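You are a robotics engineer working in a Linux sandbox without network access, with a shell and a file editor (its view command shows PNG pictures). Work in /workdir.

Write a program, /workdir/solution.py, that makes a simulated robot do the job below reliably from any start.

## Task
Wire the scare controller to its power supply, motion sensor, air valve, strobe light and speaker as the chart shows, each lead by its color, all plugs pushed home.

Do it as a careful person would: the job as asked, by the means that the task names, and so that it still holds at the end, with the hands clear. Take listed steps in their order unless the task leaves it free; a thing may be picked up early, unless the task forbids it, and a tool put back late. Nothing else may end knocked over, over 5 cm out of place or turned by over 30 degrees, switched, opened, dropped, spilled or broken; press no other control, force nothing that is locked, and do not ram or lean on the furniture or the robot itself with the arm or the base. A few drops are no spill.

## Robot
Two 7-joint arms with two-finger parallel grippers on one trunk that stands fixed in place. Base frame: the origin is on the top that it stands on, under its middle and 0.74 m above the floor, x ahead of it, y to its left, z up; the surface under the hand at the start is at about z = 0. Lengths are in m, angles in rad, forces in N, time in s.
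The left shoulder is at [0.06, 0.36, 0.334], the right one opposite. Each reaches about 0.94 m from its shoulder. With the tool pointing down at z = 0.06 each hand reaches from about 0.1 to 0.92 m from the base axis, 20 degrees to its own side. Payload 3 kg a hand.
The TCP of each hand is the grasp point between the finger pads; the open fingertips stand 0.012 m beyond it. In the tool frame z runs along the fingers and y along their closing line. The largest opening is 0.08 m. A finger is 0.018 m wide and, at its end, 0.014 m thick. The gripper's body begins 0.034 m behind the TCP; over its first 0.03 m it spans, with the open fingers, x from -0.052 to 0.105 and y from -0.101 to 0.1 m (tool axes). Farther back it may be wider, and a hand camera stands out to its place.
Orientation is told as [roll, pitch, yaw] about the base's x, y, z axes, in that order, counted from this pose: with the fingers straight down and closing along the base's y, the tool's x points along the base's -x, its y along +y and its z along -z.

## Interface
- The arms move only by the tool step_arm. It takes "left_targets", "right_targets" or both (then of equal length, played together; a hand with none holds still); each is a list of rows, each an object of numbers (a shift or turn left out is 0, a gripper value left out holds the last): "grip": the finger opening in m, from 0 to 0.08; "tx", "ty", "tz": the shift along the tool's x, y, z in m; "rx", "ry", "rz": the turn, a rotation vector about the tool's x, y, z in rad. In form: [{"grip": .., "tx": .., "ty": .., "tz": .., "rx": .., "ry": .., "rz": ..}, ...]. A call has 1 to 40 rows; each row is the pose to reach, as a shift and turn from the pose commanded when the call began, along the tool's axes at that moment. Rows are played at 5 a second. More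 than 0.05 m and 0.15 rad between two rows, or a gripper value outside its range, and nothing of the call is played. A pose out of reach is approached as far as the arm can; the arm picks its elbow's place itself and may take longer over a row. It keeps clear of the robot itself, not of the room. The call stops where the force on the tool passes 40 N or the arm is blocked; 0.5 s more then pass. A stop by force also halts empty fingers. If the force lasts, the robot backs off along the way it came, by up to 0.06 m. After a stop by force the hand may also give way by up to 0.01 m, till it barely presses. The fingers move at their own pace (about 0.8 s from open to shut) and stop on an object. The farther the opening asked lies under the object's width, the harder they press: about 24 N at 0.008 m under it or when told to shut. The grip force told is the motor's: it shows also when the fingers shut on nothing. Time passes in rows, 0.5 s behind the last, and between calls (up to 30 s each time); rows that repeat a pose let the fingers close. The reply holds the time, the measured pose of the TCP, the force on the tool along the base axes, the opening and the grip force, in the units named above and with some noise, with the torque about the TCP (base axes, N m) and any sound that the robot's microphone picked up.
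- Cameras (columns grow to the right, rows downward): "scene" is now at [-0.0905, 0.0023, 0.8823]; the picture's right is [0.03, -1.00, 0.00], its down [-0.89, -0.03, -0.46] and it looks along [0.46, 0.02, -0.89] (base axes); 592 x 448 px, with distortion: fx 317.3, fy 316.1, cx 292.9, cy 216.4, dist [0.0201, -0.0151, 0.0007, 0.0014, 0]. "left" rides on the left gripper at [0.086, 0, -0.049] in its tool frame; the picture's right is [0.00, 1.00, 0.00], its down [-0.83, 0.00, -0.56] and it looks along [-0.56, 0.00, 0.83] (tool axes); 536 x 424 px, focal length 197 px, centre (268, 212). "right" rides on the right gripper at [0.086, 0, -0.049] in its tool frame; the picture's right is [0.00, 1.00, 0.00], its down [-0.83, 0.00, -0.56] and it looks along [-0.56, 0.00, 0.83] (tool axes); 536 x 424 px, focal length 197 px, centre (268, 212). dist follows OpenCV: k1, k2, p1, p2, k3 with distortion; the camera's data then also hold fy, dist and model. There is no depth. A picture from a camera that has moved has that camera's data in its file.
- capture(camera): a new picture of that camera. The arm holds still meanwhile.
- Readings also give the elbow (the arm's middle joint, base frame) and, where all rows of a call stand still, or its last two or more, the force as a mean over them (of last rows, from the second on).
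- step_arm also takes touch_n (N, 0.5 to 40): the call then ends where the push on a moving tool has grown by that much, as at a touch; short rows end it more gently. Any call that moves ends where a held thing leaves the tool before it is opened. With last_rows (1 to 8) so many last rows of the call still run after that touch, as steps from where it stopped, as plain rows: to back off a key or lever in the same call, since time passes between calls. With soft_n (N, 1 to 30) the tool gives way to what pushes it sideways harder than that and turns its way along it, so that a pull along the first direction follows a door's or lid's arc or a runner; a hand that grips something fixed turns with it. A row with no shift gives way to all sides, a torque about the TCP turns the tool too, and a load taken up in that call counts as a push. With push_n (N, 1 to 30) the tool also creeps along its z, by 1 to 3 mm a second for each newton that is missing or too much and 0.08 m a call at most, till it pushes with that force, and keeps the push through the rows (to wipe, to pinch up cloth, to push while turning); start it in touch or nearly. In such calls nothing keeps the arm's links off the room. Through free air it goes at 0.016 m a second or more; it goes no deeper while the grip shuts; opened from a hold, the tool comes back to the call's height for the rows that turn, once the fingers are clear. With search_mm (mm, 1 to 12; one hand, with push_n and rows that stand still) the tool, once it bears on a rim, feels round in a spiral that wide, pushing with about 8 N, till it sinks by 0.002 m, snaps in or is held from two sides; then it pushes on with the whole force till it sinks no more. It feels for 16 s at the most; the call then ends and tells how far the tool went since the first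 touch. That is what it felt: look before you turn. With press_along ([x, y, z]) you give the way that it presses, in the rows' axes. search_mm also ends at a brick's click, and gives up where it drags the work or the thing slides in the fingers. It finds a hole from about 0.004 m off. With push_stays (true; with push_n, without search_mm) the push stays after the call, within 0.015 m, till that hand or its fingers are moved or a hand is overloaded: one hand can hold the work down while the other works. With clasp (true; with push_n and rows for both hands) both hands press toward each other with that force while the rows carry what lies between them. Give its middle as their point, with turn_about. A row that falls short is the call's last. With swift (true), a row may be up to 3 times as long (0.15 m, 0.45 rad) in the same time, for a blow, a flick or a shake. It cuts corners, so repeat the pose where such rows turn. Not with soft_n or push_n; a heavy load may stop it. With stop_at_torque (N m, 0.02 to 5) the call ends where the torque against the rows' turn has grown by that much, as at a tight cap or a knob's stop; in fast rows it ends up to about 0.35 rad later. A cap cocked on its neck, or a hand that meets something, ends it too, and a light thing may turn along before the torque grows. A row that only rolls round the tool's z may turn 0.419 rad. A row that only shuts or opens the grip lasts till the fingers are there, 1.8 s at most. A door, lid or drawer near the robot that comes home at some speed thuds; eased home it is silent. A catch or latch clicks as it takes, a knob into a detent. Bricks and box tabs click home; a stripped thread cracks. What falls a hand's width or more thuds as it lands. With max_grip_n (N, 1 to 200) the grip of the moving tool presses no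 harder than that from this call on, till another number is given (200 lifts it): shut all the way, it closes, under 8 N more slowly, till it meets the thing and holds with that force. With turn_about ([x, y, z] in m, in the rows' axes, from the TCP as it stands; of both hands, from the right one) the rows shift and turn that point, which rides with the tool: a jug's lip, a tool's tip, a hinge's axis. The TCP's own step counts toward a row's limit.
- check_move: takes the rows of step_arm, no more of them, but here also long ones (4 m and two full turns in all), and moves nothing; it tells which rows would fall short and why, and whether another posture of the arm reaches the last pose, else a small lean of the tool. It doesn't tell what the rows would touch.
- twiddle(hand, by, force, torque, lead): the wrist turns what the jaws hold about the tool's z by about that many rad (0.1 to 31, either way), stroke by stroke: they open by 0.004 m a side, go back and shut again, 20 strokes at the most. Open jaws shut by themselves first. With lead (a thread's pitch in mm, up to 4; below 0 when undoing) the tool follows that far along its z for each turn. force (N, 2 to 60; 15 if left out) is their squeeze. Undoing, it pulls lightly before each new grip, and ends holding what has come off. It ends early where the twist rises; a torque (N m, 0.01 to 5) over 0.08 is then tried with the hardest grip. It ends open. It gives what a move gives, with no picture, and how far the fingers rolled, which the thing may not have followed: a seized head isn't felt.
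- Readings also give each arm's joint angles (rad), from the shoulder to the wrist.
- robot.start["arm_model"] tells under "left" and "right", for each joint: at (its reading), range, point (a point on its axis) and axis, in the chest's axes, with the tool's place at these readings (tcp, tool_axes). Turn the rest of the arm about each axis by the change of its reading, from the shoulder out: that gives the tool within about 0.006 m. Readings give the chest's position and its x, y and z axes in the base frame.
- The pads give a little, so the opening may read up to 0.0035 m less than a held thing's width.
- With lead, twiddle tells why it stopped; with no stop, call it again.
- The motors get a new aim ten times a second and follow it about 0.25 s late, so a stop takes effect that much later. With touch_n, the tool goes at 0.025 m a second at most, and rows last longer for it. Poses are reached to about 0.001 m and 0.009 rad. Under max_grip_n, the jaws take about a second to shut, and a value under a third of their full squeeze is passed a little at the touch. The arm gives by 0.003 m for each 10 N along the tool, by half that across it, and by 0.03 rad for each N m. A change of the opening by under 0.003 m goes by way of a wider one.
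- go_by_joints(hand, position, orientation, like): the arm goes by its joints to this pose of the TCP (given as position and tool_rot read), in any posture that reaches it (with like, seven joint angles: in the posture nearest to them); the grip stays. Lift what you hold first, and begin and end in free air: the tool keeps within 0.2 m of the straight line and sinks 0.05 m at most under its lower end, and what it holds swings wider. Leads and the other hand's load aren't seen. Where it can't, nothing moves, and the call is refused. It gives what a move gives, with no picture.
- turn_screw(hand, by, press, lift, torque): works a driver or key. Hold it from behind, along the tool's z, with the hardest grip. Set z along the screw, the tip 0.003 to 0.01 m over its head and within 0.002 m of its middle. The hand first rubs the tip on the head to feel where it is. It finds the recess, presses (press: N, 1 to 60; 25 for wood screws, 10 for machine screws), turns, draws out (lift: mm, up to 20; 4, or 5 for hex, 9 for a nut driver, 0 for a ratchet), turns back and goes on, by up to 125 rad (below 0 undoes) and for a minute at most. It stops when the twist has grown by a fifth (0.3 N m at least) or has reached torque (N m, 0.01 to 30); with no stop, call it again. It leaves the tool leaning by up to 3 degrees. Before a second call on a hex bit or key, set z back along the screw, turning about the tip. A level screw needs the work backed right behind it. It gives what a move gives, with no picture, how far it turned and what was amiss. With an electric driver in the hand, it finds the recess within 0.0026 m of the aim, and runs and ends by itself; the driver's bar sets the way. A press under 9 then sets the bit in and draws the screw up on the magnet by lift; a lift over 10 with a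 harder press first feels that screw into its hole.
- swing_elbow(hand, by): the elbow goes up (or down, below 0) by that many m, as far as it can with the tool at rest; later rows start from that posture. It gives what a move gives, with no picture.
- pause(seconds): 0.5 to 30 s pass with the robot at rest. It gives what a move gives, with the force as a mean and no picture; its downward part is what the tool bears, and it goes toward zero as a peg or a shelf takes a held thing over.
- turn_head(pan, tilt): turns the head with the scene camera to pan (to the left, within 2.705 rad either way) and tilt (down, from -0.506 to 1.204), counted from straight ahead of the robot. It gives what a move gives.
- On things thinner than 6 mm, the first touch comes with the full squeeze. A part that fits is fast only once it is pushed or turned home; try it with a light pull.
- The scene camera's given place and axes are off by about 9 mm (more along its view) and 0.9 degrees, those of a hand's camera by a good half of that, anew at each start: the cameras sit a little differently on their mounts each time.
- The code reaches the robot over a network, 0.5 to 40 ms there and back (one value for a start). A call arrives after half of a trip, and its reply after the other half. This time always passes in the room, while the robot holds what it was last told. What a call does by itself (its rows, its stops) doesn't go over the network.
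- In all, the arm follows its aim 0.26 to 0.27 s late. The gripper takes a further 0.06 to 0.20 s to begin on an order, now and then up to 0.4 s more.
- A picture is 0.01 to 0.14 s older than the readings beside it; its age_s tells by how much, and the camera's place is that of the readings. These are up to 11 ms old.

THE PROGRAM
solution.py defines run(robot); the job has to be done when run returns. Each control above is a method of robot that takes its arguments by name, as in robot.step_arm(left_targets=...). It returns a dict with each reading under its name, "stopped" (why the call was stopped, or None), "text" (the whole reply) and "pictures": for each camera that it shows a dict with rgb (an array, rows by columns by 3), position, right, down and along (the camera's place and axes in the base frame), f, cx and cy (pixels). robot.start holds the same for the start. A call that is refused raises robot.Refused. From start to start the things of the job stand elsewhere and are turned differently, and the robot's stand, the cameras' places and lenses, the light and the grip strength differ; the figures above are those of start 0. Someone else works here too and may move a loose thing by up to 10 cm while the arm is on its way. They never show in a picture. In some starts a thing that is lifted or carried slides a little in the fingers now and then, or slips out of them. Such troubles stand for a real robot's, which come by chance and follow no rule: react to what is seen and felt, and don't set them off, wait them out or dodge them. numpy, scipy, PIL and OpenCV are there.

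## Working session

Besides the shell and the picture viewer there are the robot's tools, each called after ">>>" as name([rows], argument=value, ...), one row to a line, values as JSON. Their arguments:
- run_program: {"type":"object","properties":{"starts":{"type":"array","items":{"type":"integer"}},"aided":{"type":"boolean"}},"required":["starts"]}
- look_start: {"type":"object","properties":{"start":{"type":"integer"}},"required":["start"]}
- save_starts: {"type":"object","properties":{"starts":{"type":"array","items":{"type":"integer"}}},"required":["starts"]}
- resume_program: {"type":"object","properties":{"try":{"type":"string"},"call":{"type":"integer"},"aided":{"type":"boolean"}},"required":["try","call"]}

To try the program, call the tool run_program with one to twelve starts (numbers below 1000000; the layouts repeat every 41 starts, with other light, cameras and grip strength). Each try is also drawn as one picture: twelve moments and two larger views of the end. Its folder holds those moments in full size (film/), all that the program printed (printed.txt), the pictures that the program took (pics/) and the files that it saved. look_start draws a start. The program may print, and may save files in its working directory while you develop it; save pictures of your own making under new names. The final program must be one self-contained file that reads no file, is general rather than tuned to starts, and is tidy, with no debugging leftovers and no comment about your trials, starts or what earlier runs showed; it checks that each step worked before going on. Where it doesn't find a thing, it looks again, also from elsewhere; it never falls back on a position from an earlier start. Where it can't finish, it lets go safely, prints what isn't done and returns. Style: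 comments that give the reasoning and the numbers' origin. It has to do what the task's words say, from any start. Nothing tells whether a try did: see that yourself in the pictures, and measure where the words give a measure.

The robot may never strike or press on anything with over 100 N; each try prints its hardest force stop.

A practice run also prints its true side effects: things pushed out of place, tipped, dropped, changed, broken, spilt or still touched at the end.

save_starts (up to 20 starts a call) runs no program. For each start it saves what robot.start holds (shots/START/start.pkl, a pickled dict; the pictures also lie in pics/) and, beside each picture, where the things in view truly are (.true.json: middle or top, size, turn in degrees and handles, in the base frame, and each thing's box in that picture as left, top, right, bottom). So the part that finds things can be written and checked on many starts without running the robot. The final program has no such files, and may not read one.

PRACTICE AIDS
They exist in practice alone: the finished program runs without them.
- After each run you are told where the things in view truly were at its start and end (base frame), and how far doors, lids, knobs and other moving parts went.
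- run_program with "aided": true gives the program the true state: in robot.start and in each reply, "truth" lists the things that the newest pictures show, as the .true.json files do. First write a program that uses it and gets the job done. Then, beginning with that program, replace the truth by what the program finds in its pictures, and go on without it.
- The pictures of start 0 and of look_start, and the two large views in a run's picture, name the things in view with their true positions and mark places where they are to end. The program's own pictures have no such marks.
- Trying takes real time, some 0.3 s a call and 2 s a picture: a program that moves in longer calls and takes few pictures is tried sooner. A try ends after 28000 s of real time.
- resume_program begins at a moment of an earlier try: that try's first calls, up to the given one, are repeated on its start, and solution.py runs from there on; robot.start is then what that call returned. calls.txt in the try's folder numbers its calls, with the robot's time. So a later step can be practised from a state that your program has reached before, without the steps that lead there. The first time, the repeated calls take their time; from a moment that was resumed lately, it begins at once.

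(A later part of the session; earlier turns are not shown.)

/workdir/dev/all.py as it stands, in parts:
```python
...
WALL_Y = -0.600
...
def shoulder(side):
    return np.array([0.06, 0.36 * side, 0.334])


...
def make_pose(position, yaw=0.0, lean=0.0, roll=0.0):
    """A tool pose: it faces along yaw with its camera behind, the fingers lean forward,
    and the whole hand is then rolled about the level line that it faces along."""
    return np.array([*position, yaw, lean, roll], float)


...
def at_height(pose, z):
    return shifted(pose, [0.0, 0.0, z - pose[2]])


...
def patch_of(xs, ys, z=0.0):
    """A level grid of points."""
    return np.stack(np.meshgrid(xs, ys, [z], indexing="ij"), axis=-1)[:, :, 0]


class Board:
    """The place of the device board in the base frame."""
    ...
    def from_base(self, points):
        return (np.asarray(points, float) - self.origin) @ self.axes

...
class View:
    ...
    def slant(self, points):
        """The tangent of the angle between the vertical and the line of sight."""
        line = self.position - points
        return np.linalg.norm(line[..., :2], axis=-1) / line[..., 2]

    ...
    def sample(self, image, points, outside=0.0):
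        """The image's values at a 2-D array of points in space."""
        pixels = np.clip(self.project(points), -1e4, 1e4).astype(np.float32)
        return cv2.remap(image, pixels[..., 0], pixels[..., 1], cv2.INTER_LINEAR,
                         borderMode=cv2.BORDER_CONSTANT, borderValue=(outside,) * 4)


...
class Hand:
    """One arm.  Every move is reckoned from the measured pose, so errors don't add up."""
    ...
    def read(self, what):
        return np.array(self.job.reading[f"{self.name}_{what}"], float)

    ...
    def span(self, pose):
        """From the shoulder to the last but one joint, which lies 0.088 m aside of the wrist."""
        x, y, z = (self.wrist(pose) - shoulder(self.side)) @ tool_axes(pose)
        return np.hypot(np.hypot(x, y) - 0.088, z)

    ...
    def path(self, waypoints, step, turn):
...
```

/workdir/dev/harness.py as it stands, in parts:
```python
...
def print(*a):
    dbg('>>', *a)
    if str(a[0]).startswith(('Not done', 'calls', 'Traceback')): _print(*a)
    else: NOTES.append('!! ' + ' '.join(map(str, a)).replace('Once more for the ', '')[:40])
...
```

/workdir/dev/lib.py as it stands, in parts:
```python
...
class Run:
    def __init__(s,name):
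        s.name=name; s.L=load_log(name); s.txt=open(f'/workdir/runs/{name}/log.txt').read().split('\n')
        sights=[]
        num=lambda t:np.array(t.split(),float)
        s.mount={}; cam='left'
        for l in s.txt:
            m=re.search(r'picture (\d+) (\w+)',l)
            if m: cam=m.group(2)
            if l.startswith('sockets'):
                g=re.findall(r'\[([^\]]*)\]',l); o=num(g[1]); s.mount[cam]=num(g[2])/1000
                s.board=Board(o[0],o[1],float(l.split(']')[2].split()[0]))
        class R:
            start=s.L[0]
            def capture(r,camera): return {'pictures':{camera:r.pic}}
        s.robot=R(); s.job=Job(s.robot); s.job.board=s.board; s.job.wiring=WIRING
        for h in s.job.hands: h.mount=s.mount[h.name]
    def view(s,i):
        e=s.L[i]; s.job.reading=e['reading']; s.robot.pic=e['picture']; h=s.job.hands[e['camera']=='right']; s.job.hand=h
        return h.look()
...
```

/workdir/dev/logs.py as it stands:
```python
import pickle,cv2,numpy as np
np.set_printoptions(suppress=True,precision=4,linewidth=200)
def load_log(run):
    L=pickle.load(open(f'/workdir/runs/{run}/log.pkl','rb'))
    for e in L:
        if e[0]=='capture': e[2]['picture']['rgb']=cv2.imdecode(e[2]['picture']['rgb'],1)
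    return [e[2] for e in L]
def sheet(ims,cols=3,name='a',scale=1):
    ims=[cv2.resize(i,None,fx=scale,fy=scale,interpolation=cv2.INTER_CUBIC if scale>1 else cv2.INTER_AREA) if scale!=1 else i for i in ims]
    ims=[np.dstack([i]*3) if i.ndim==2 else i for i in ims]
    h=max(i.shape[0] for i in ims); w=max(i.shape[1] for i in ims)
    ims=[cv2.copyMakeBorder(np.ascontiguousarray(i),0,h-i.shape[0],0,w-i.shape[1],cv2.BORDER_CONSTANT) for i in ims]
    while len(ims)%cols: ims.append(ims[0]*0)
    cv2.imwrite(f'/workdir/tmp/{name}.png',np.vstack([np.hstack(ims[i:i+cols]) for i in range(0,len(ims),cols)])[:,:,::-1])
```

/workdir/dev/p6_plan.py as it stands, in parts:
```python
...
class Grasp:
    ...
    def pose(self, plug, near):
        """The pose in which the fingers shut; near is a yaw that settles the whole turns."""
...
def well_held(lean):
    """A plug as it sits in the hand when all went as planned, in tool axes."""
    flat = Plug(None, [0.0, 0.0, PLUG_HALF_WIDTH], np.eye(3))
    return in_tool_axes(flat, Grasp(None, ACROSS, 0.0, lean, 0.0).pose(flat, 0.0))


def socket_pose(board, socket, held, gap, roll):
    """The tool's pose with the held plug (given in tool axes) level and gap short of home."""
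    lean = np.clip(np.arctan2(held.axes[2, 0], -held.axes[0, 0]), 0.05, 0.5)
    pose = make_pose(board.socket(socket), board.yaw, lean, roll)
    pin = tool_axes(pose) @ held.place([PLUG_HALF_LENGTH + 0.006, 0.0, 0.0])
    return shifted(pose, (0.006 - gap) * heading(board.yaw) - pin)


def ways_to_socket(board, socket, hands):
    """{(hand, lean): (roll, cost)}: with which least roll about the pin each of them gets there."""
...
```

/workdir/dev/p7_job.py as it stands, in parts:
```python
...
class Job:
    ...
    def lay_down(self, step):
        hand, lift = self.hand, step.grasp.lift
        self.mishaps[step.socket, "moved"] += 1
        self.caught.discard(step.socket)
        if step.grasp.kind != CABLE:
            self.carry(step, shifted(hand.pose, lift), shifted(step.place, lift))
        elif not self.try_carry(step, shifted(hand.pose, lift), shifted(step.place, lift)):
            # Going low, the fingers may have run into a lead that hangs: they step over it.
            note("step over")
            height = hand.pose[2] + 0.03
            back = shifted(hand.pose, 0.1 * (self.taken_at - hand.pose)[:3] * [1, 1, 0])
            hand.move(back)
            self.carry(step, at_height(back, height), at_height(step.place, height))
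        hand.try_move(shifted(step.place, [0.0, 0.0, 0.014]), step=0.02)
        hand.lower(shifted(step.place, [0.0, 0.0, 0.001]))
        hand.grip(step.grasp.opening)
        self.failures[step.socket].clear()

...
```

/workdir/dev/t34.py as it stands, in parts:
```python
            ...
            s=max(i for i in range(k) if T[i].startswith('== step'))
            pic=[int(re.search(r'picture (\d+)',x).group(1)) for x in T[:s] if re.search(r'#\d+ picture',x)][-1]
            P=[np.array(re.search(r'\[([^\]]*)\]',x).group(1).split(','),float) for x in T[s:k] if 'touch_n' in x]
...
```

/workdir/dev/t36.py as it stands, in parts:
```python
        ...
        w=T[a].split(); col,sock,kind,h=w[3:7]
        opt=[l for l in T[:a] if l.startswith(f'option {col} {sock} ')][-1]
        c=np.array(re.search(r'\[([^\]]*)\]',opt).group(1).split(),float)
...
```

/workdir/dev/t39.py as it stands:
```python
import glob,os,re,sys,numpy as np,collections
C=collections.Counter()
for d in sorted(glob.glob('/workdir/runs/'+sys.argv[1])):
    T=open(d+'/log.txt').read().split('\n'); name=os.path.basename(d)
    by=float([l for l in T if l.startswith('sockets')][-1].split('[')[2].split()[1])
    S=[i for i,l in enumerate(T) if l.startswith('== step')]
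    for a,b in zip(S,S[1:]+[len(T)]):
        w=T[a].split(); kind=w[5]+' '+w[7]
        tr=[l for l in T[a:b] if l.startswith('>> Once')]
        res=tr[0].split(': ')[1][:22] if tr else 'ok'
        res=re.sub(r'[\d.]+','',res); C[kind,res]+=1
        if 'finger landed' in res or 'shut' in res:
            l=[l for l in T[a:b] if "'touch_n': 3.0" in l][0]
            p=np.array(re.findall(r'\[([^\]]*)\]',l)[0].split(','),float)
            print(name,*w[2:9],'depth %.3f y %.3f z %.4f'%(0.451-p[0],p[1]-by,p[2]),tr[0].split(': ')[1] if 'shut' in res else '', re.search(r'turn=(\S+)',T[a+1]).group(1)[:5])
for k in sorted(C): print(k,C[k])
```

```bash
cd /workdir/dev; sed -i "s/l.startswith('== step')\]/re.match(r'== step \\\\d',l)]/" t39.py t36.py; sed -i 's/note("step over")/note("stepping over")/' p7_job.py; python3 t39.py '0[12][90]_*' | tail -n +16; awk '/== step 490.2/,/== step 516.7/' ../runs/020_start26/log.txt | cut -c1-200 | head -20
```

```text
020_start29 595.6 green 4 cable l move 4.22 depth 0.142 y 0.013 z 0.0162  3.141
020_start33 84.3 blue 8 cable l move 5.21 depth 0.149 y -0.163 z 0.0161  3.141
020_start33 1082.1 black 3 cable l move 2.32 depth 0.179 y -0.085 z 0.0160  0.0,
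020_start33 1108.1 black 3 cable r move 3.26 depth 0.164 y -0.002 z 0.0155  3.141
020_start33 1187.1 black 3 cable l move 4.45 depth 0.167 y -0.025 z 0.0156  0.0,
020_start34 765.7 red 6 cable r move 2.92 depth 0.141 y 0.035 z 0.0161  0.0,
020_start34 822.6 red 6 across r in 5.21 depth 0.108 y 0.017 z 0.0232  0.0,
020_start34 847.0 red 6 across r in 6.63 depth 0.110 y 0.010 z 0.0227 the fingers shut to 0.0023 m 0.0,
020_start35 439.2 red 6 along l move 5.6 depth 0.074 y 0.064 z 0.0287  -1.57
020_start35 465.1 red 6 cable l move 5.25 depth 0.088 y -0.080 z 0.0196  -0.9,
020_start35 490.8 red 6 cable l move 7.19 depth 0.090 y -0.080 z 0.0199  -0.9,
020_start35 511.6 red 6 along l move 7.23 depth 0.069 y 0.063 z 0.0302  -1.57
020_start35 607.7 red 6 cable r move 5.16 depth 0.082 y -0.007 z 0.0172  -0.5,
020_start35 633.5 red 6 cable r move 6.2 depth 0.081 y -0.004 z 0.0165  -0.5,
('across in', 'a finger landed on som') 2
('across in', 'another lead hangs ove') 2
('across in', 'it snagged on somethin') 4
('across in', 'ok') 258
('across in', "the arm can't make tha") 12
('across in', 'the fingers shut to ') 2
('across in', 'the plug did not go in') 1
('across in', 'the plug has slipped f') 1
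('across in', 'the plug has tipped to') 2
('along move', 'a finger landed on som') 2
('along move', 'a pose is out of reach') 1
('along move', 'it snagged on somethin') 1
('along move', 'ok') 107
('along move', "the arm can't make tha") 3
('askew move', 'it snagged on somethin') 2
('askew move', 'ok') 12
('cable move', 'a finger landed on som') 21
('cable move', 'it snagged on somethin') 12
('cable move', 'ok') 52
('cable move', "the arm can't make tha") 1
('cable move', 'the cable is not where') 1
('cable move', 'the fingers shut to ') 2
('reversed move', 'ok') 25
== step 490.2 yellow 2 cable r move 3.16
Grasp(hand=<<run_path>.Hand object at 0x7f5ed19a2ad0>, kind='cable', turn=3.141592653589793, lean=0.0, opening=np.float64(0.015), low=0.0, offset=(0.0, 0.0), cost=np.float64(1.2329059759849357)) 2.095
    #274 r t=497.4 [0.3192, -0.1037, 0.1024] [-0.005, 0.003, 2.1] F [0.1, 0.1, -0.5] w 0.015    
    #275 picture 68 right
    #276 r t=498.7 [0.3205, -0.1058, 0.0437] [0.005, 0.002, 2.089] F [-0.1, 0.3, -0.2] w 0.015    
    #277 picture 69 right
    #278 r t=499.6 [0.3184, -0.1025, 0.0287] [-0.002, -0.002, 2.096] F [0.6, -0.1, 0.6] w 0.015    
    #279 r t=502.1 [0.3188, -0.1016, 0.0124] [-0.002, 0.0, 2.096] F [-0.3, -0.5, -0.4] w 0.0153 {'touch_n': 3.0} stopped in row 10 (right hand): the force on the tool changed by as much as was asked; 
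    #280 r t=502.9 [0.3184, -0.1024, 0.0123] [-0.002, 0.0, 2.096] F [0.4, -0.1, -0.6] w 0.0139  stopped in row 1 (right hand): the force on the tool passed its limit at 40 N (the readings are from aft
>> Once more for the yellow lead: the fingers shut to 0.0139 m
    #281 r t=504.6 [0.3205, -0.1023, 0.2187] [-0.004, 0.0, 2.096] F [0.4, 0.1, -0.8] w 0.0138    
    #282 r t=507.5 [0.4213, -0.2252, 0.2198] [0.0, 0.595, -0.002] F [0.3, -0.7, -0.1] w 0.0138    J [0.267, 0.021, 0.014, 2.321, 0.161, 1.377, 0.206]
    #283 r t=508.6 [0.4203, -0.2251, 0.2203] [0.0, 0.593, -0.002] F [0.1, -1.2, 0.6] w 0.0797    
    #284 picture 70 right
    #285 r t=511.4 [0.423, 0.1262, 0.2184] [0.0, 0.595, -0.002] F [-0.1, -0.3, 0.8] w 0.0797    
    #286 picture 71 right
option yellow 2 [ 0.3462 -0.1505  0.0069] -58 m0.64 c0.00 pinned -0.016999999999999994 True (4.11, 'cable', 'right', array([0.179 , 0.0907, 0.012 , 2.1768, 0.    , 0.    ]))
    #287 r t=516.7 [0.3874, -0.1507, 0.1417] [0.002, 0.593, -0.002] F [0.4, 0.0, -0.1] w 0.0797    
    #288 picture 72 right
option yellow 2 [ 0.3473 -0.1545  0.007 ] -62 m0.83 c0.00 pinned -0.015999999999999993 True (3.59, 'cable', 'left', array([ 0.1705, -0.0397,  0.012 , -0.5759,  0.    ,  0.    ]))
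```

```bash
cd /workdir/dev; cat > t40.py <<'E'
from lib import *
import glob,os
# first top view of every plug whose handling had a trouble (other than reach)
ims=[]; 
for d in sorted(glob.glob('/workdir/runs/'+sys.argv[1])):
    T=open(d+'/log.txt').read().split('\n'); name=os.path.basename(d); r=None
    S=[i for i,l in enumerate(T) if re.match(r'== step \d',l)]
    per=collections.defaultdict(list)
    for a,b in zip(S,S[1:]+[len(T)]):
        w=T[a].split(); tr=[l for l in T[a:b] if l.startswith('>> Once') and "can't make" not in l and 'reach' not in l]
        per[w[3],w[4]].append((a,bool(tr),w[5]))
    for (col,sock),L in per.items():
        n=sum(x[1] for x in L)
        if n<int(sys.argv[2]): continue
        a=[x[0] for x in L if x[1]][0]
        r=r or Run(name)
        pic=[int(re.search(r'picture (\d+)',x).group(1)) for x in T[:a] if re.search(r'#\d+ picture',x)]
        opt=[l for l in T[:a] if l.startswith(f'option {col} {sock} ')][-1]
        c=np.array(re.search(r'\[([^\]]*)\]',opt).group(1).split(),float)
        v=min((r.view(p) for p in pic[-4:] if r.L[p]['picture']['along'][2]<-0.8),key=lambda v:v.slant(c))
        g=patch_of(np.arange(0.22,0.46,0.0007),np.arange(-0.16,0.16,0.0007)+c[1],0.008)
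        im=np.ascontiguousarray(v.sample(v.rgb,g)[::-1,::-1]); im=np.clip(im*150/np.median(im[...,0]),0,255).astype(np.uint8)
        cv2.putText(im,f'{name[1:3]}/{name[9:]} {col} {sock} '+''.join(k[0].upper() if t else k[0] for _,t,k in L),(5,335),0,0.6,(255,255,255),2); ims.append(im)
print(len(ims)); sheet(ims[:24],4)
E
python3 t40.py '0[12][90]_*' 1; grep -h -B1 -A1 'limit at 40' ../runs/020_*/log.txt | cut -c1-230; awk '/== step 558.8/,/== step 588.1/' ../runs/020_start26/log.txt | grep -A1 "touch_n" | cut -c1-200
```

```text
16
== wedged [-17.5  -3.5  10. ]
    #89 l t=148.7 [0.3968, -0.0851, 0.0254] [-0.008, -0.4, -0.143] F [-0.8, 1.2, 1.3] w 0.0001  stopped in row 1 (left hand): the force on the tool passed its limit at 40 N (the readings are from after the   
    #90 l t=156.7 [0.27, -0.056, 0.0724] [-0.003, -0.403, -1.024] F [-0.4, 1.1, 0.1] w 0.0001 {'touch_n': 4.0}   
--
    #279 r t=502.1 [0.3188, -0.1016, 0.0124] [-0.002, 0.0, 2.096] F [-0.3, -0.5, -0.4] w 0.0153 {'touch_n': 3.0} stopped in row 10 (right hand): the force on the tool changed by as much as was asked; the commanded pose now   
    #280 r t=502.9 [0.3184, -0.1024, 0.0123] [-0.002, 0.0, 2.096] F [0.4, -0.1, -0.6] w 0.0139  stopped in row 1 (right hand): the force on the tool passed its limit at 40 N (the readings are from after the  
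>> Once more for the yellow lead: the fingers shut to 0.0139 m
--
    #365 l t=649.9 [0.2868, 0.0716, 0.0303] [0.0, 0.004, -1.771] F [1.0, -0.3, -0.6] w 0.0149    
    #366 l t=652.4 [0.286, 0.07, 0.0127] [0.0, 0.002, -1.771] F [0.4, 0.3, 0.2] w 0.0149 {'touch_n': 3.0} stopped in row 10 (left hand): the force on the tool passed its limit at 40 N (the readings are from after the  
    #367 l t=653.4 [0.286, 0.07, 0.0127] [0.0, 0.002, -1.771] F [0.2, -0.4, 0.3] w 0.0028    
--
    #107 l t=188.3 [0.3869, -0.3416, 0.0124] [0.0, 0.0, -0.241] F [-1.3, 0.2, 1.4] w 0.04 {'touch_n': 3.0}   
    #108 l t=189.4 [0.3867, -0.3412, 0.0124] [0.0, 0.0, -0.241] F [-0.2, 0.4, 0.9] w 0.0026  stopped in row 1 (left hand): the force on the tool passed its limit at 40 N (the readings are from after the   
    #109 l t=203.0 [0.1778, -0.1153, 0.03] [0.002, 0.0, -0.911] F [0.3, -0.2, 0.0] w 0.0026 {'touch_n': 4.0}   
--
    #480 r t=856.6 [0.3411, 0.0553, 0.0227] [0.002, -0.263, -0.272] F [0.8, 1.2, 0.6] w 0.0285 {'touch_n': 3.0}   
    #481 r t=857.6 [0.3422, 0.0584, 0.0284] [0.01, -0.257, -0.272] F [2.1, 3.1, 2.9] w 0.0023  stopped in row 1 (right hand): the force on the tool passed its limit at 40 N (the readings are from after the  
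>> Once more for the red lead: the fingers shut to 0.0023 m
    #324 l t=569.6 [0.3401, -0.1438, 0.0124] [0.002, -0.002, -1.513] F [-0.1, -0.1, -0.3] w 0.0256 {'touch_n': 3.0} stopped in row 9 (left hand): the force on the tool changed by as much as was asked;
    #325 l t=570.5 [0.3401, -0.1439, 0.0125] [0.002, -0.002, -1.513] F [0.6, -0.4, -0.1] w 0.0135    
```

View /workdir/tmp/a.png

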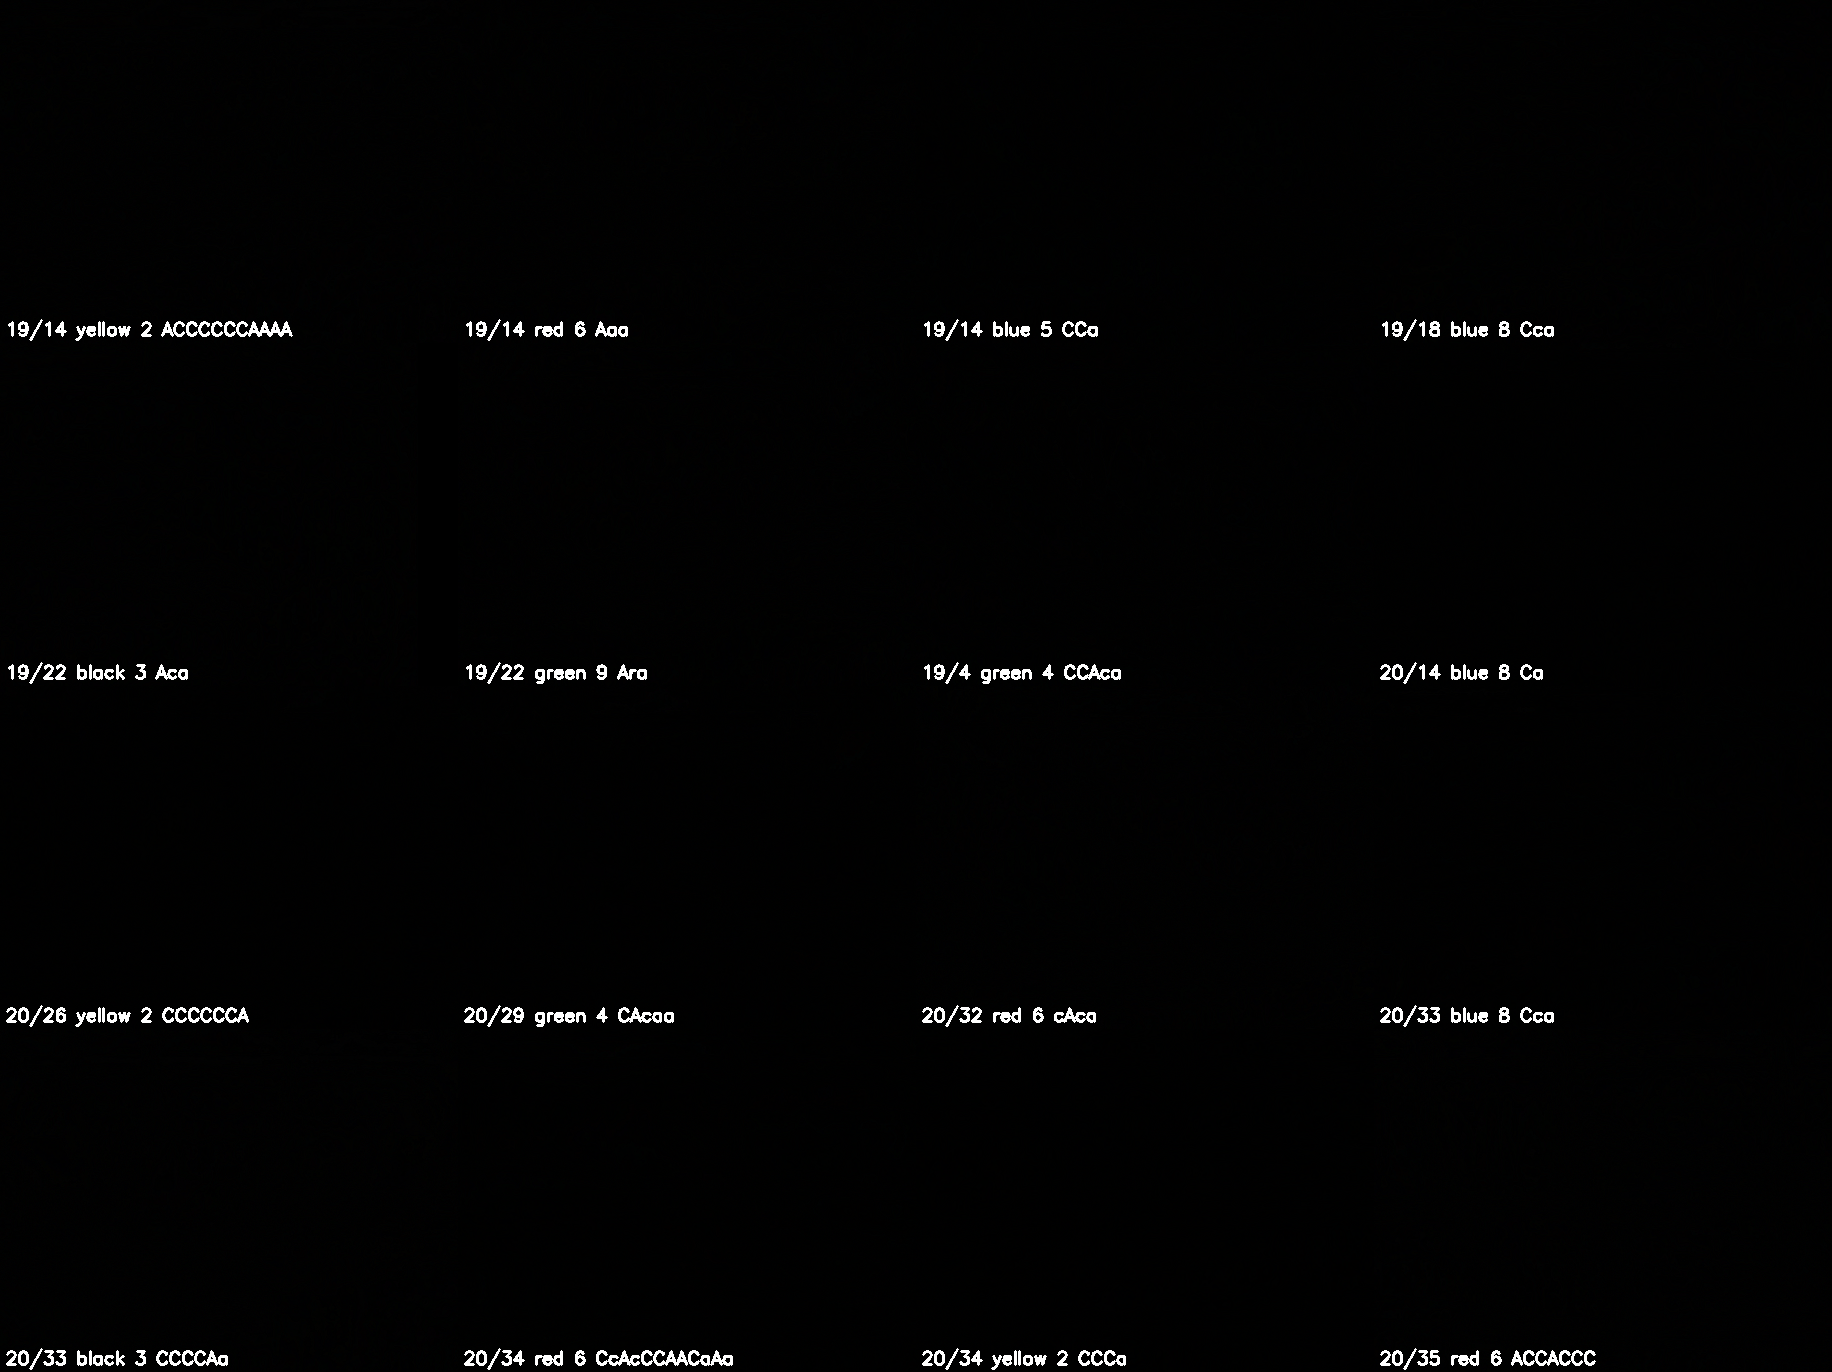

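```bash
cd /workdir/dev; sed -i 's/im\*150\/np.median/im*150.0\/np.median/' t40.py; python3 t40.py '0[12][90]_*' 1
```

```text
16
```

View /workdir/tmp/a.png

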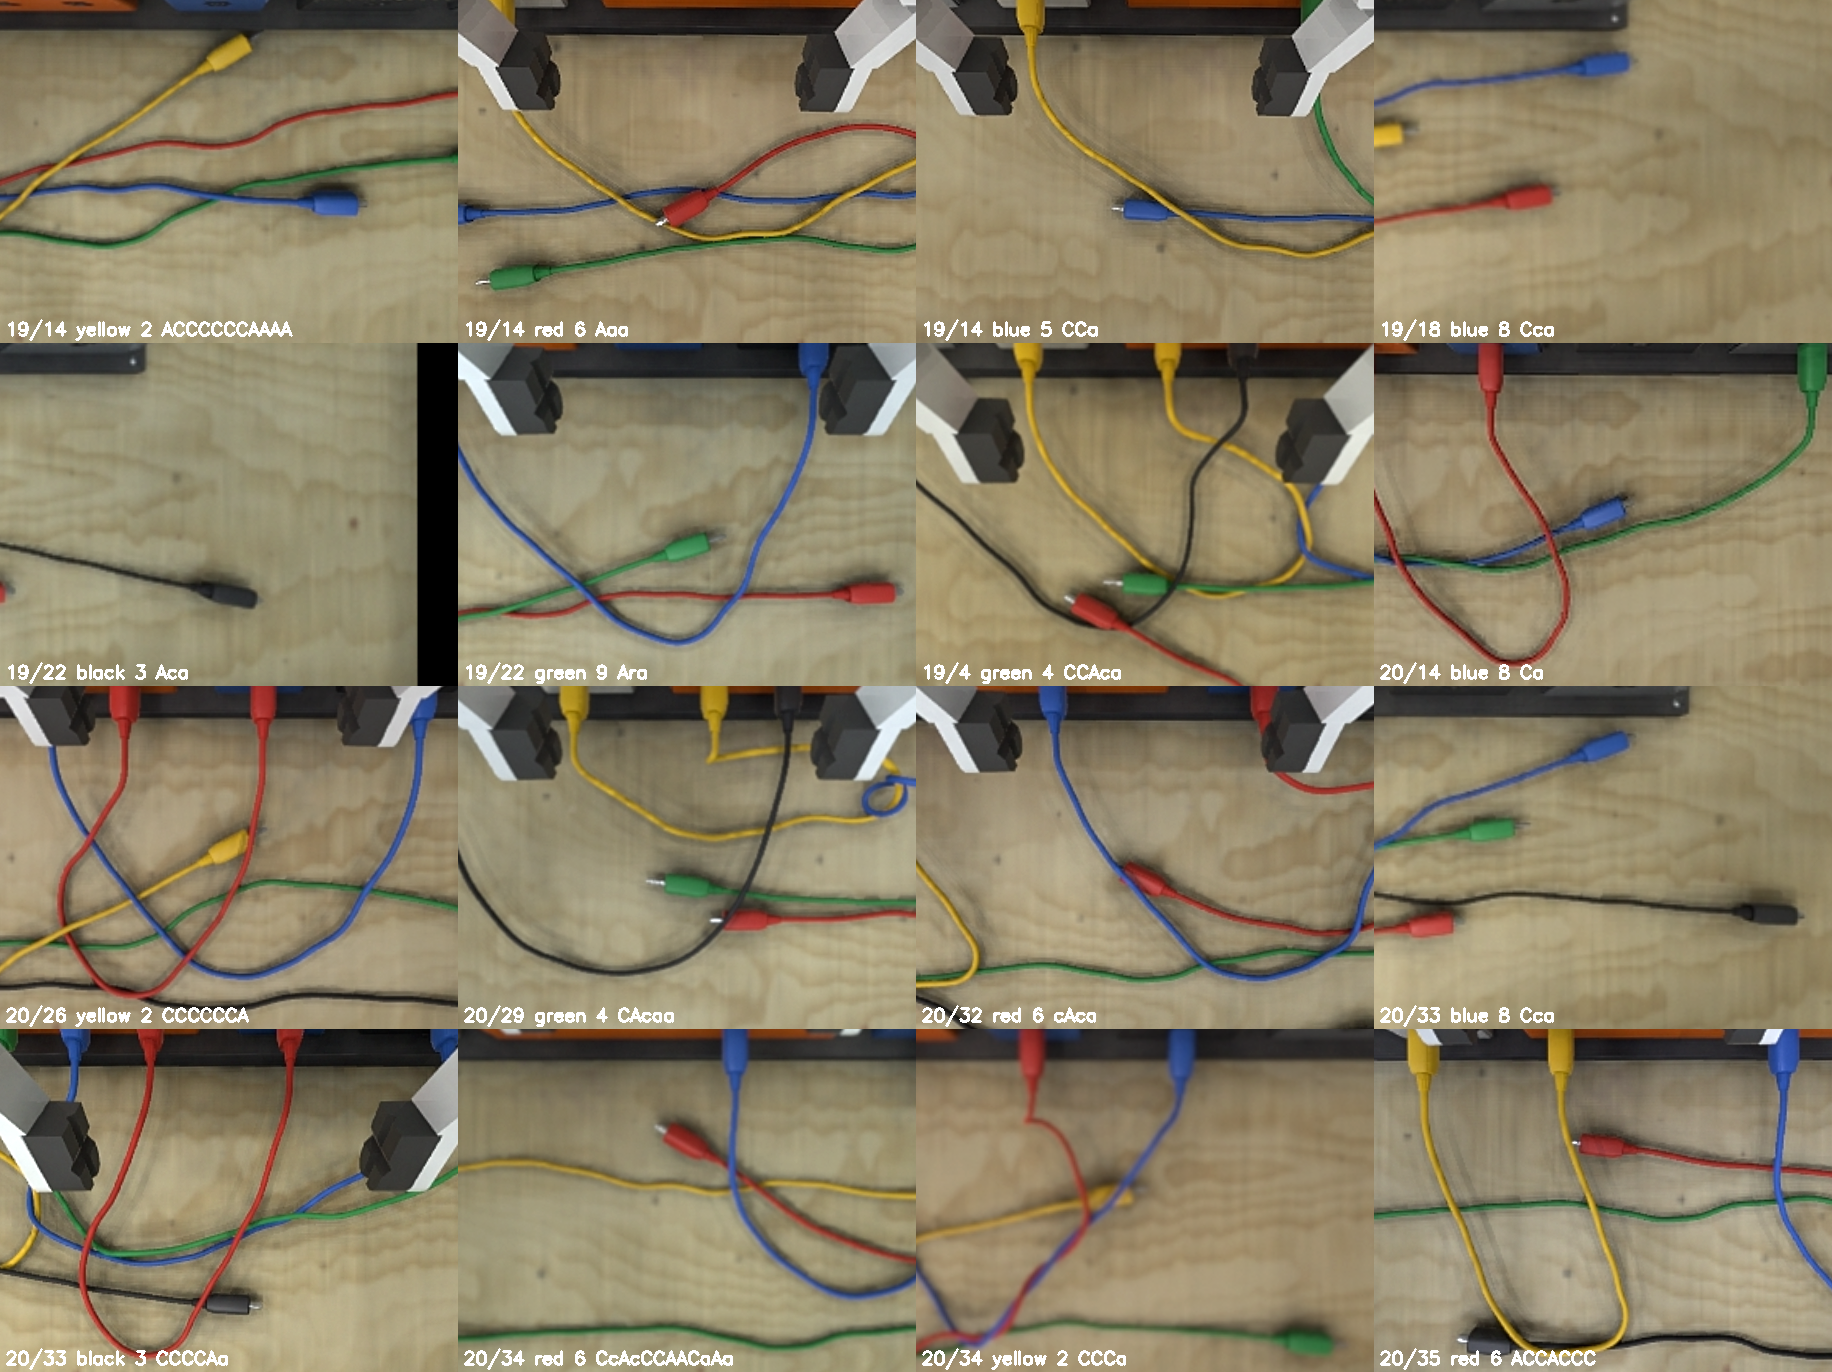

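```bash
cd /workdir/runs; grep -E "^option green 9|== step.*green 9|green lead|cannot" 020_start33/log.txt | cut -c1-170 | awk '/^option/{o=$0;next}{if(o)print o; o=""; print}'; grep -A1 "== step.*green 9 across r" 020_start33/log.txt | grep Grasp | sed 's/.*kind/kind/' ; grep -B4 -A3 "Looking again" 020_start33/log.txt | cut -c1-260; grep ELBOW 020_start33/log.txt | cut -c1-120 | sort -k3 | tail -4; grep -B8 -A3 "cannot rise" 020_start26/log.txt | cut -c1-220
```

```text
option green 9 [ 0.3682 -0.3355  0.007 ] -83 m0.90 c0.00 pinned None False (2.54, 'along', 'left', array([ 0.1925, -0.0684,  0.0202,  0.4592,  0.25  ,  0.    ]))
== step 532.3 green 9 along l move 2.54
== cannot rise
option green 9 [ 0.1914 -0.0806  0.0071] -56 m0.82 c0.00 pinned None False (1.17, 'reversed', 'left', array([ 0.2019, -0.0512,  0.0155, -4.1149,  0.26  ,  0.    ]))
== step 586.0 green 9 reversed l move 1.17
option green 9 [ 0.1978 -0.0511  0.0071] -41 m0.83 c0.00 pinned None False (1.16, 'across', 'right', None)
== step 633.4 green 9 across r in 1.16
>> Once more for the green lead: the arm can't make that move
option green 9 [ 0.1978 -0.0511  0.0071] -40 m0.82 c0.00 pinned None False (1.52, 'reversed', 'left', array([ 0.2024,  0.0092,  0.0155, -3.8476,  0.26  ,  0.    ]))
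== step 651.2 green 9 reversed l move 1.52
option green 9 [0.1958 0.0083 0.007 ] -31 m0.84 c0.00 pinned None False (0.29, 'across', 'right', None)
== step 699.8 green 9 across r in 0.29
>> Once more for the green lead: the arm can't make that move
option green 9 [0.1958 0.0081 0.0071] -32 m0.84 c0.00 pinned None False (1.84, 'reversed', 'right', array([0.1876, 0.0695, 0.0155, 2.5894, 0.26  , 0.    ]))
== step 713.3 green 9 reversed r move 1.84
option green 9 [0.1815 0.0683 0.007 ] -33 m0.84 c0.00 pinned None False (0.7, 'across', 'right', None)
== step 752.3 green 9 across r in 0.7
>> Once more for the green lead: the arm can't make that move
option green 9 [0.1817 0.0684 0.0071] -34 m0.84 c0.00 pinned None False (2.15, 'reversed', 'right', array([0.1877, 0.1444, 0.0155, 2.5527, 0.26  , 0.    ]))
== step 765.8 green 9 reversed r move 2.15
option green 9 [0.1379 0.1588 0.0071] -83 m0.83 c0.00 pinned None False (2.89, 'reversed', 'right', array([0.1103, 0.1277, 0.0185, 1.399 , 0.26  , 0.    ]))
== step 806.0 green 9 reversed r move 2.89
option green 9 [0.1049 0.1295 0.0071] -98 m0.82 c0.00 pinned None False (1.12, 'across', 'right', None)
== step 839.6 green 9 across r in 1.12
kind='across', turn=0.0, lean=0.35, opening=0.024, low=0.0045, offset=(0.0, 0.002), cost=0.3299999999999999) -0.7086192554745505 0.0
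kind='across', turn=0.0, lean=0.17, opening=0.028, low=0.0015, offset=(0.0, 0.0), cost=0.09) -0.5494049786213724 0.0
kind='across', turn=0.0, lean=0.26, opening=0.028, low=0.0015, offset=(0.0, 0.0), cost=0.0) -0.583577587026662 0.0
kind='across', turn=0.0, lean=0.17, opening=0.028, low=0.0045, offset=(0.0, 0.0), cost=0.26999999999999996) 4.565409684198051 0.0
    #670 l t=1307.6 [0.5002, 0.3304, 0.5497] [0.002, -0.002, 0.002] F [0.1, 0.3, -0.1] w 0.0798    J [0.068, -0.34, 0.0, 1.873, -0.002, 1.607, 0.07]
    #671 r t=1309.5 [0.4202, -0.0596, 0.2999] [0.002, 0.003, 0.0] F [0.2, -0.6, 0.7] w 0.0798    J [0.665, -0.195, 0.028, 2.377, 0.01, 0.962, 0.686]
    ELBOW [0.108, -0.5805, 0.5728] [1.431, -0.625, -1.984, 2.723, -1.784, 0.405, 1.058]
    #672 r t=1316.1 [0.426, -0.424, 0.0705] [0.002, -0.263, 0.002] F [-0.3, 0.3, 0.0] w 0.0282  stopped in row 12 (right hand): the arm was blocked (forearm on something outside); the commanded pose is now  the right forearm leant on something, up to 68 N 
>> Looking again: stopped in row 12 (right hand): the arm was blocked (forearm on something outside); the commanded pose is now the measured one
    ELBOW [-0.0452, -0.5517, 0.5755] [0.73, -0.822, -1.11, 2.859, -1.075, 0.737, 0.525]
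    #673 r t=1317.6 [0.4244, -0.4258, 0.2208] [0.0, -0.263, 0.003] F [0.0, -0.3, -0.3] w 0.0282    
    #674 r t=1320.2 [0.4207, -0.2738, 0.2198] [-0.007, 0.595, -0.004] F [1.1, 0.1, -0.2] w 0.0282    J [0.26, -0.009, -0.075, 2.356, 0.099, 1.382, 0.138]
    ELBOW [-0.0452, -0.5517, 0.5755] [0.73, -0.822, -1.11, 2.859, -1.075, 0.737, 0.525]
    ELBOW [0.108, -0.5805, 0.5728] [1.431, -0.625, -1.984, 2.723, -1.784, 0.405, 1.058]
option red 6 [0.3759 0.1352 0.007 ] 86 m0.84 c0.00 pinned None False (3.44, 'along', 'right', array([ 0.2752,  0.2554,  0.0219, -0.0703,  0.09  ,  0.    ]))
option red 7 [ 0.2667 -0.3256  0.007 ] -107 m0.89 c0.00 pinned None False (1.69, 'along', 'left', array([ 0.2771, -0.2851,  0.0219, -3.4407,  0.09  ,  0.    ]))
== step 251.6 red 7 along l move 1.69
Grasp(hand=<<run_path>.Hand object at 0x7f5ed19dd940>, kind='along', turn=-1.5707963267948966, lean=0.09, opening=0.04, low=0.003, offset=(0.0, 0.0), cost=np.float64(0.3180000000000001)) -3.44070652547574 0.0
    #146 l t=256.8 [0.3033, -0.3231, 0.1437] [-0.004, 0.495, -0.492] F [-0.2, 0.3, 0.2] w 0.0801   left hand out of reach, approached as far as the arm can: row 5 (row 5: the arm is stretched; short by 0.003 m and 0.105 
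>> Once more for the red lead: the arm can't make that move
    #148 l t=257.7 [0.3037, -0.3224, 0.1625] [-0.006, 0.494, -0.49] F [-0.3, 0.2, 0.5] w 0.0801   left hand out of reach, approached as far as the arm can: row 2 (row 2: the arm is stretched; short by 0.028 m and 0.0 rad
    #149 l t=258.6 [0.303, -0.3192, 0.1949] [-0.004, 0.495, -0.49] F [0.7, 0.6, -0.4] w 0.0801   left hand out of reach, approached as far as the arm can: row 2 (row 2: the arm is stretched; short by 0.025 m and 0.0 rad)
== cannot rise
    #150 l t=260.7 [0.3637, -0.2692, 0.274] [-0.001, 0.547, -0.232] F [-0.1, 0.1, 0.0] w 0.0801   left hand out of reach, approached as far as the arm can: row 4 (row 4: the arm would meet the other arm; short by 0.03 m 
    #151 l t=261.9 [0.42, -0.2205, 0.2197] [-0.003, 0.597, -0.005] F [0.5, 0.8, 0.1] w 0.0801    J [0.637, 0.829, 0.386, 1.18, 0.197, 1.534, 0.911]
    #152 l t=263.1 [0.4211, -0.2196, 0.2199] [-0.004, 0.595, -0.005] F [0.2, 0.0, 0.4] w 0.0801    
```

```bash
cd /workdir/dev; grep -l -E "leant|rammed|blocked" ../runs/0{17,18,19,20}_*/log.txt; cat > t41.py <<'E'
from lib import *
import glob,os
class J: robot=None
h=Hand(J,'right',-1)
for d in sorted(glob.glob('/workdir/runs/0[12][890]_*')):
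    T=open(d+'/log.txt').read().split('\n'); name=os.path.basename(d)
    if not any(l.startswith('sockets') for l in T): continue
    by=float([l for l in T if l.startswith('sockets')][-1].split('[')[2].split()[1])
    prev=False; last=None; out=[]
    for k,l in enumerate(T):
        m=re.match(r'\s+#(\d+) r t=\S+ \[([^\]]*)\] \[([^\]]*)\]',l)
        if not m: continue
        p=np.array(m.group(2).split(','),float); rot=np.array(m.group(3).split(','),float)
        yaw,roll,pitch=Rotation.from_euler('xyz',rot).as_euler('ZXY'); pose=make_pose(p,yaw,-pitch,roll)
        e=T[k-1].strip().startswith('ELBOW')
        if e:
            ey=float(T[k-1].split(',')[1])
            if not prev: out.append([m.group(1),last.round(2).tolist(),pose.round(2).tolist(),'span %.3f roll %.2f'%(h.span(pose),h.roll(pose)),ey])
            out[-1][-1]=min(out[-1][-1],ey)
        prev=e; last=pose
    print(name,'board y %.3f'%by) if out or by<-0.03 else 0
    for o in out: print('    ',*o)
B=Board(0.451,-0.055,0)
for lean in (0.09,0.17,0.26,0.35):
    print(lean,[ '%.3f'%h.span(at_height(socket_pose(B,9,well_held(lean),g,0),z) if z else socket_pose(B,9,well_held(lean),g,0)) for g,z in ((0,0),(0.02,0),(0.04,0),(0.04,0.09),(0.005,0.105),(0.014,0.115),(0.014,0.22))])
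class J2: pass
for by in (-0.055,-0.005):
  B=Board(0.451,by,0); H=[Hand(J,'left',1),Hand(J,'right',-1)]; H[0].elbow_room=True; H[1].elbow_room=B.from_base(shoulder(-1))[1] > WALL_Y + 0.25
  for s in (7,8,9): print(by,s,H[1].elbow_room,{(a.name,l):tuple(np.round(v,2)) for (a,l),v in ways_to_socket(B,s,H).items()})
E
python3 t41.py | sed 's/np.float64//g'
```

```text
../runs/018_start11/log.txt
../runs/020_start33/log.txt
018_start57 board y -0.055
     461 [0.34, -0.42, 0.11, -0.0, -0.5, -0.0] [0.39, -0.42, 0.05, -0.0, 0.21, -0.0] span 0.231 roll 0.22 -0.4546
019_start18 board y -0.054
     333 [0.33, -0.06, 0.02, -0.57, 0.26, -0.0] [0.34, -0.42, 0.1, -0.0, -0.5, 0.01] span 0.309 roll 0.17 -0.5435
     428 [0.42, -0.06, 0.3, -0.0, -0.0, 0.0] [0.43, -0.42, 0.07, 0.01, 0.26, -0.0] span 0.252 roll 0.20 -0.585
019_start21 board y 0.045
     87 [0.42, -0.13, 0.02, 0.08, 0.41, 0.0] [0.3, -0.04, 0.08, 0.06, 0.4, 0.0] span 0.278 roll -1.04 -0.5073
020_start33 board y -0.055
     672 [0.42, -0.06, 0.3, -0.0, -0.0, 0.0] [0.43, -0.42, 0.07, 0.0, 0.26, 0.0] span 0.249 roll 0.21 -0.5805
0.09 ['0.288', '0.270', '0.251', '0.240', '0.272', '0.262', '0.274']
0.17 ['0.276', '0.257', '0.239', '0.226', '0.257', '0.247', '0.257']
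0.26 ['0.264', '0.246', '0.229', '0.213', '0.242', '0.232', '0.237']
0.35 ['0.255', '0.238', '0.221', '0.203', '0.230', '0.219', '0.218']
-0.055 7 True {('left', 0.26): ((-0.0), (0.0)), ('left', 0.35): ((-0.0), (0.0)), ('right', 0.26): ((0.0), (0.2)), ('right', 0.35): ((0.0), (0.2))}
-0.055 8 True {('left', 0.26): ((-0.0), (0.0)), ('left', 0.17): ((-0.0), (0.0)), ('left', 0.35): ((-0.0), (0.0)), ('left', 0.09): ((-0.0), (0.0)), ('right', 0.26): ((0.0), (0.2)), ('right', 0.17): ((0.0), (0.2)), ('right', 0.09): ((0.0), (0.2))}
-0.055 9 True {('right', 0.26): ((0.0), (0.2)), ('right', 0.17): ((0.0), (0.2)), ('right', 0.35): ((0.0), (0.2)), ('right', 0.09): ((0.0), (0.2))}
-0.005 7 False {('left', 0.26): ((-0.0), (0.0)), ('left', 0.35): ((-0.0), (0.0)), ('right', 0.26): ((0.0), (0.2)), ('right', 0.35): ((0.0), (0.2))}
-0.005 8 False {('left', 0.26): ((-0.0), (0.0)), ('left', 0.17): ((-0.0), (0.0)), ('left', 0.35): ((-0.0), (0.0)), ('left', 0.09): ((-0.0), (0.0)), ('right', 0.26): ((0.0), (0.2)), ('right', 0.17): ((0.0), (0.2)), ('right', 0.09): ((0.0), (0.2))}
-0.005 9 False {('left', 0.26): ((-0.08), (0.08)), ('left', 0.17): ((-0.12), (0.12)), ('left', 0.35): ((-0.04), (0.04)), ('right', 0.17): ((0.0), (0.2)), ('right', 0.09): ((0.0), (0.2))}
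```

```bash
cd /workdir/dev; ls ../runs/020_start33/film | head -20; python3 - <<'E'
from logs import *
ims=[]
for n in ('020_start33','019_start21','019_start18'):
    L=load_log(n); ims.append(L[0]['pictures']['scene']['rgb'])
    if n=='020_start33':
        for j in L[0]['arm_model']['right']['joints'] if 'joints' in L[0]['arm_model']['right'] else [L[0]['arm_model']['right']]: print(j)
sheet(ims,3)
E
grep -B12 -A3 "ELBOW" ../runs/019_start21/log.txt | cut -c1-200 | sed -n '6,22p'
```

```text
00_0s.png
01_37s.png
02_90s.png
03_145s.png
04_215s.png
05_341s.png
06_488s.png
07_752s.png
08_886s.png
09_1050s.png
10_1297s.png
11_1454s.png
{'at': [-0.06231, -0.38153, -0.01012, 2.38272, -0.00419, 1.14057, -0.07016], 'range': [[-2.86234, 2.86234], [-1.72788, 1.72788], [-2.86234, 2.86234], [0.10472, 3.03687], [-2.86234, 2.86234], [-0.57596, 3.12414], [-3.64774, 2.07694]], 'point': [[0.06, -0.36, 0.0], [0.06, -0.36, 0.0], [-0.0574, -0.3527, 0.2933], [0.0189, -0.3583, 0.324], [0.4014, -0.3854, 0.2388], [0.4014, -0.3854, 0.2388], [0.4891, -0.3916, 0.1318]], 'axis': [[0.0, 0.0, 1.0], [0.0623, 0.9981, 0.0], [-0.3716, 0.0232, 0.9281], [0.0717, 0.9974, 0.0038], [0.9066, -0.0636, -0.4173], [0.07, 0.9976, 0.0], [-0.0001, 0.0, -1.0]], 'slides': [False, False, False, False, False, False, False], 'tcp': [0.4891, -0.3916, 0.0318], 'tool_axes': [[-1.0, -0.0001, 0.0001], [-0.0001, 1.0, 0.0], [-0.0001, 0.0, -1.0]]}
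aim 1 [ 0.4244 -0.1317  0.0079] [-85.8567  -0.2513] m0.88 c0.00 ERR [-0.3  0.6  0.9] tilt 90/90 yaw -177.0
    #82 r t=137.8 [0.4182, -0.131, 0.0549] [-0.002, -0.394, 0.075] F [-0.4, -0.4, -0.3] w 0.0401    
    #83 picture 25 right
aim 2 [ 0.4244 -0.1317  0.0079] [-85.4776  -0.1841] m0.87 c0.00 ERR [-0.3  0.6  0.9] tilt 90/90 yaw -177.0
    #84 r t=138.7 [0.4196, -0.1308, 0.0388] [-0.003, -0.403, 0.075] F [-1.2, -0.6, 0.4] w 0.0401    
    #85 r t=141.3 [0.4172, -0.1331, 0.0209] [0.004, -0.405, 0.078] F [-0.4, -0.6, 0.7] w 0.0401 {'touch_n': 3.0} stopped in row 10 (right hand): the force on the tool changed by as much as was asked; 
    #86 r t=142.3 [0.4172, -0.1332, 0.021] [0.004, -0.405, 0.077] F [-0.7, 1.1, -0.1] w 0.029    
    ELBOW [0.3518, -0.4827, 0.4142] [-0.654, 1.272, 1.403, 2.71, -1.963, 1.403, 2.07]
    #87 r t=151.0 [0.3004, -0.0418, 0.0769] [0.002, -0.396, 0.059] F [0.8, 1.3, -0.6] w 0.029 {'touch_n': 4.0}   
    ELBOW [0.3628, -0.4773, 0.3633] [-0.62, 1.41, 1.278, 2.677, -2.128, 1.48, 2.075]
    #88 r t=152.2 [0.301, -0.0393, 0.0349] [0.002, -0.403, 0.051] F [-0.4, 0.3, 0.3] w 0.029    
    ELBOW [0.3658, -0.4782, 0.3541] [-0.611, 1.424, 1.237, 2.667, -2.168, 1.475, 2.084]
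    #89 r t=154.3 [0.2996, -0.0407, 0.021] [0.002, -0.403, 0.051] F [-0.8, -0.7, -0.1] w 0.029 {'touch_n': 4.0}   
    ELBOW [0.3625, -0.4752, 0.3515] [-0.609, 1.424, 1.239, 2.665, -2.157, 1.477, 2.079]
    #90 r t=155.3 [0.2995, -0.0409, 0.0214] [-0.005, -0.396, 0.052] F [-0.4, -0.8, 1.2] w 0.0397    
    ELBOW [0.3434, -0.5073, 0.4025] [-0.731, 1.426, 1.859, 2.716, -1.62, 1.7, 1.927]
    #91 r t=157.1 [0.3003, -0.0408, 0.22] [-0.002, -0.396, 0.056] F [0.1, -0.2, -0.7] w 0.0397    
```

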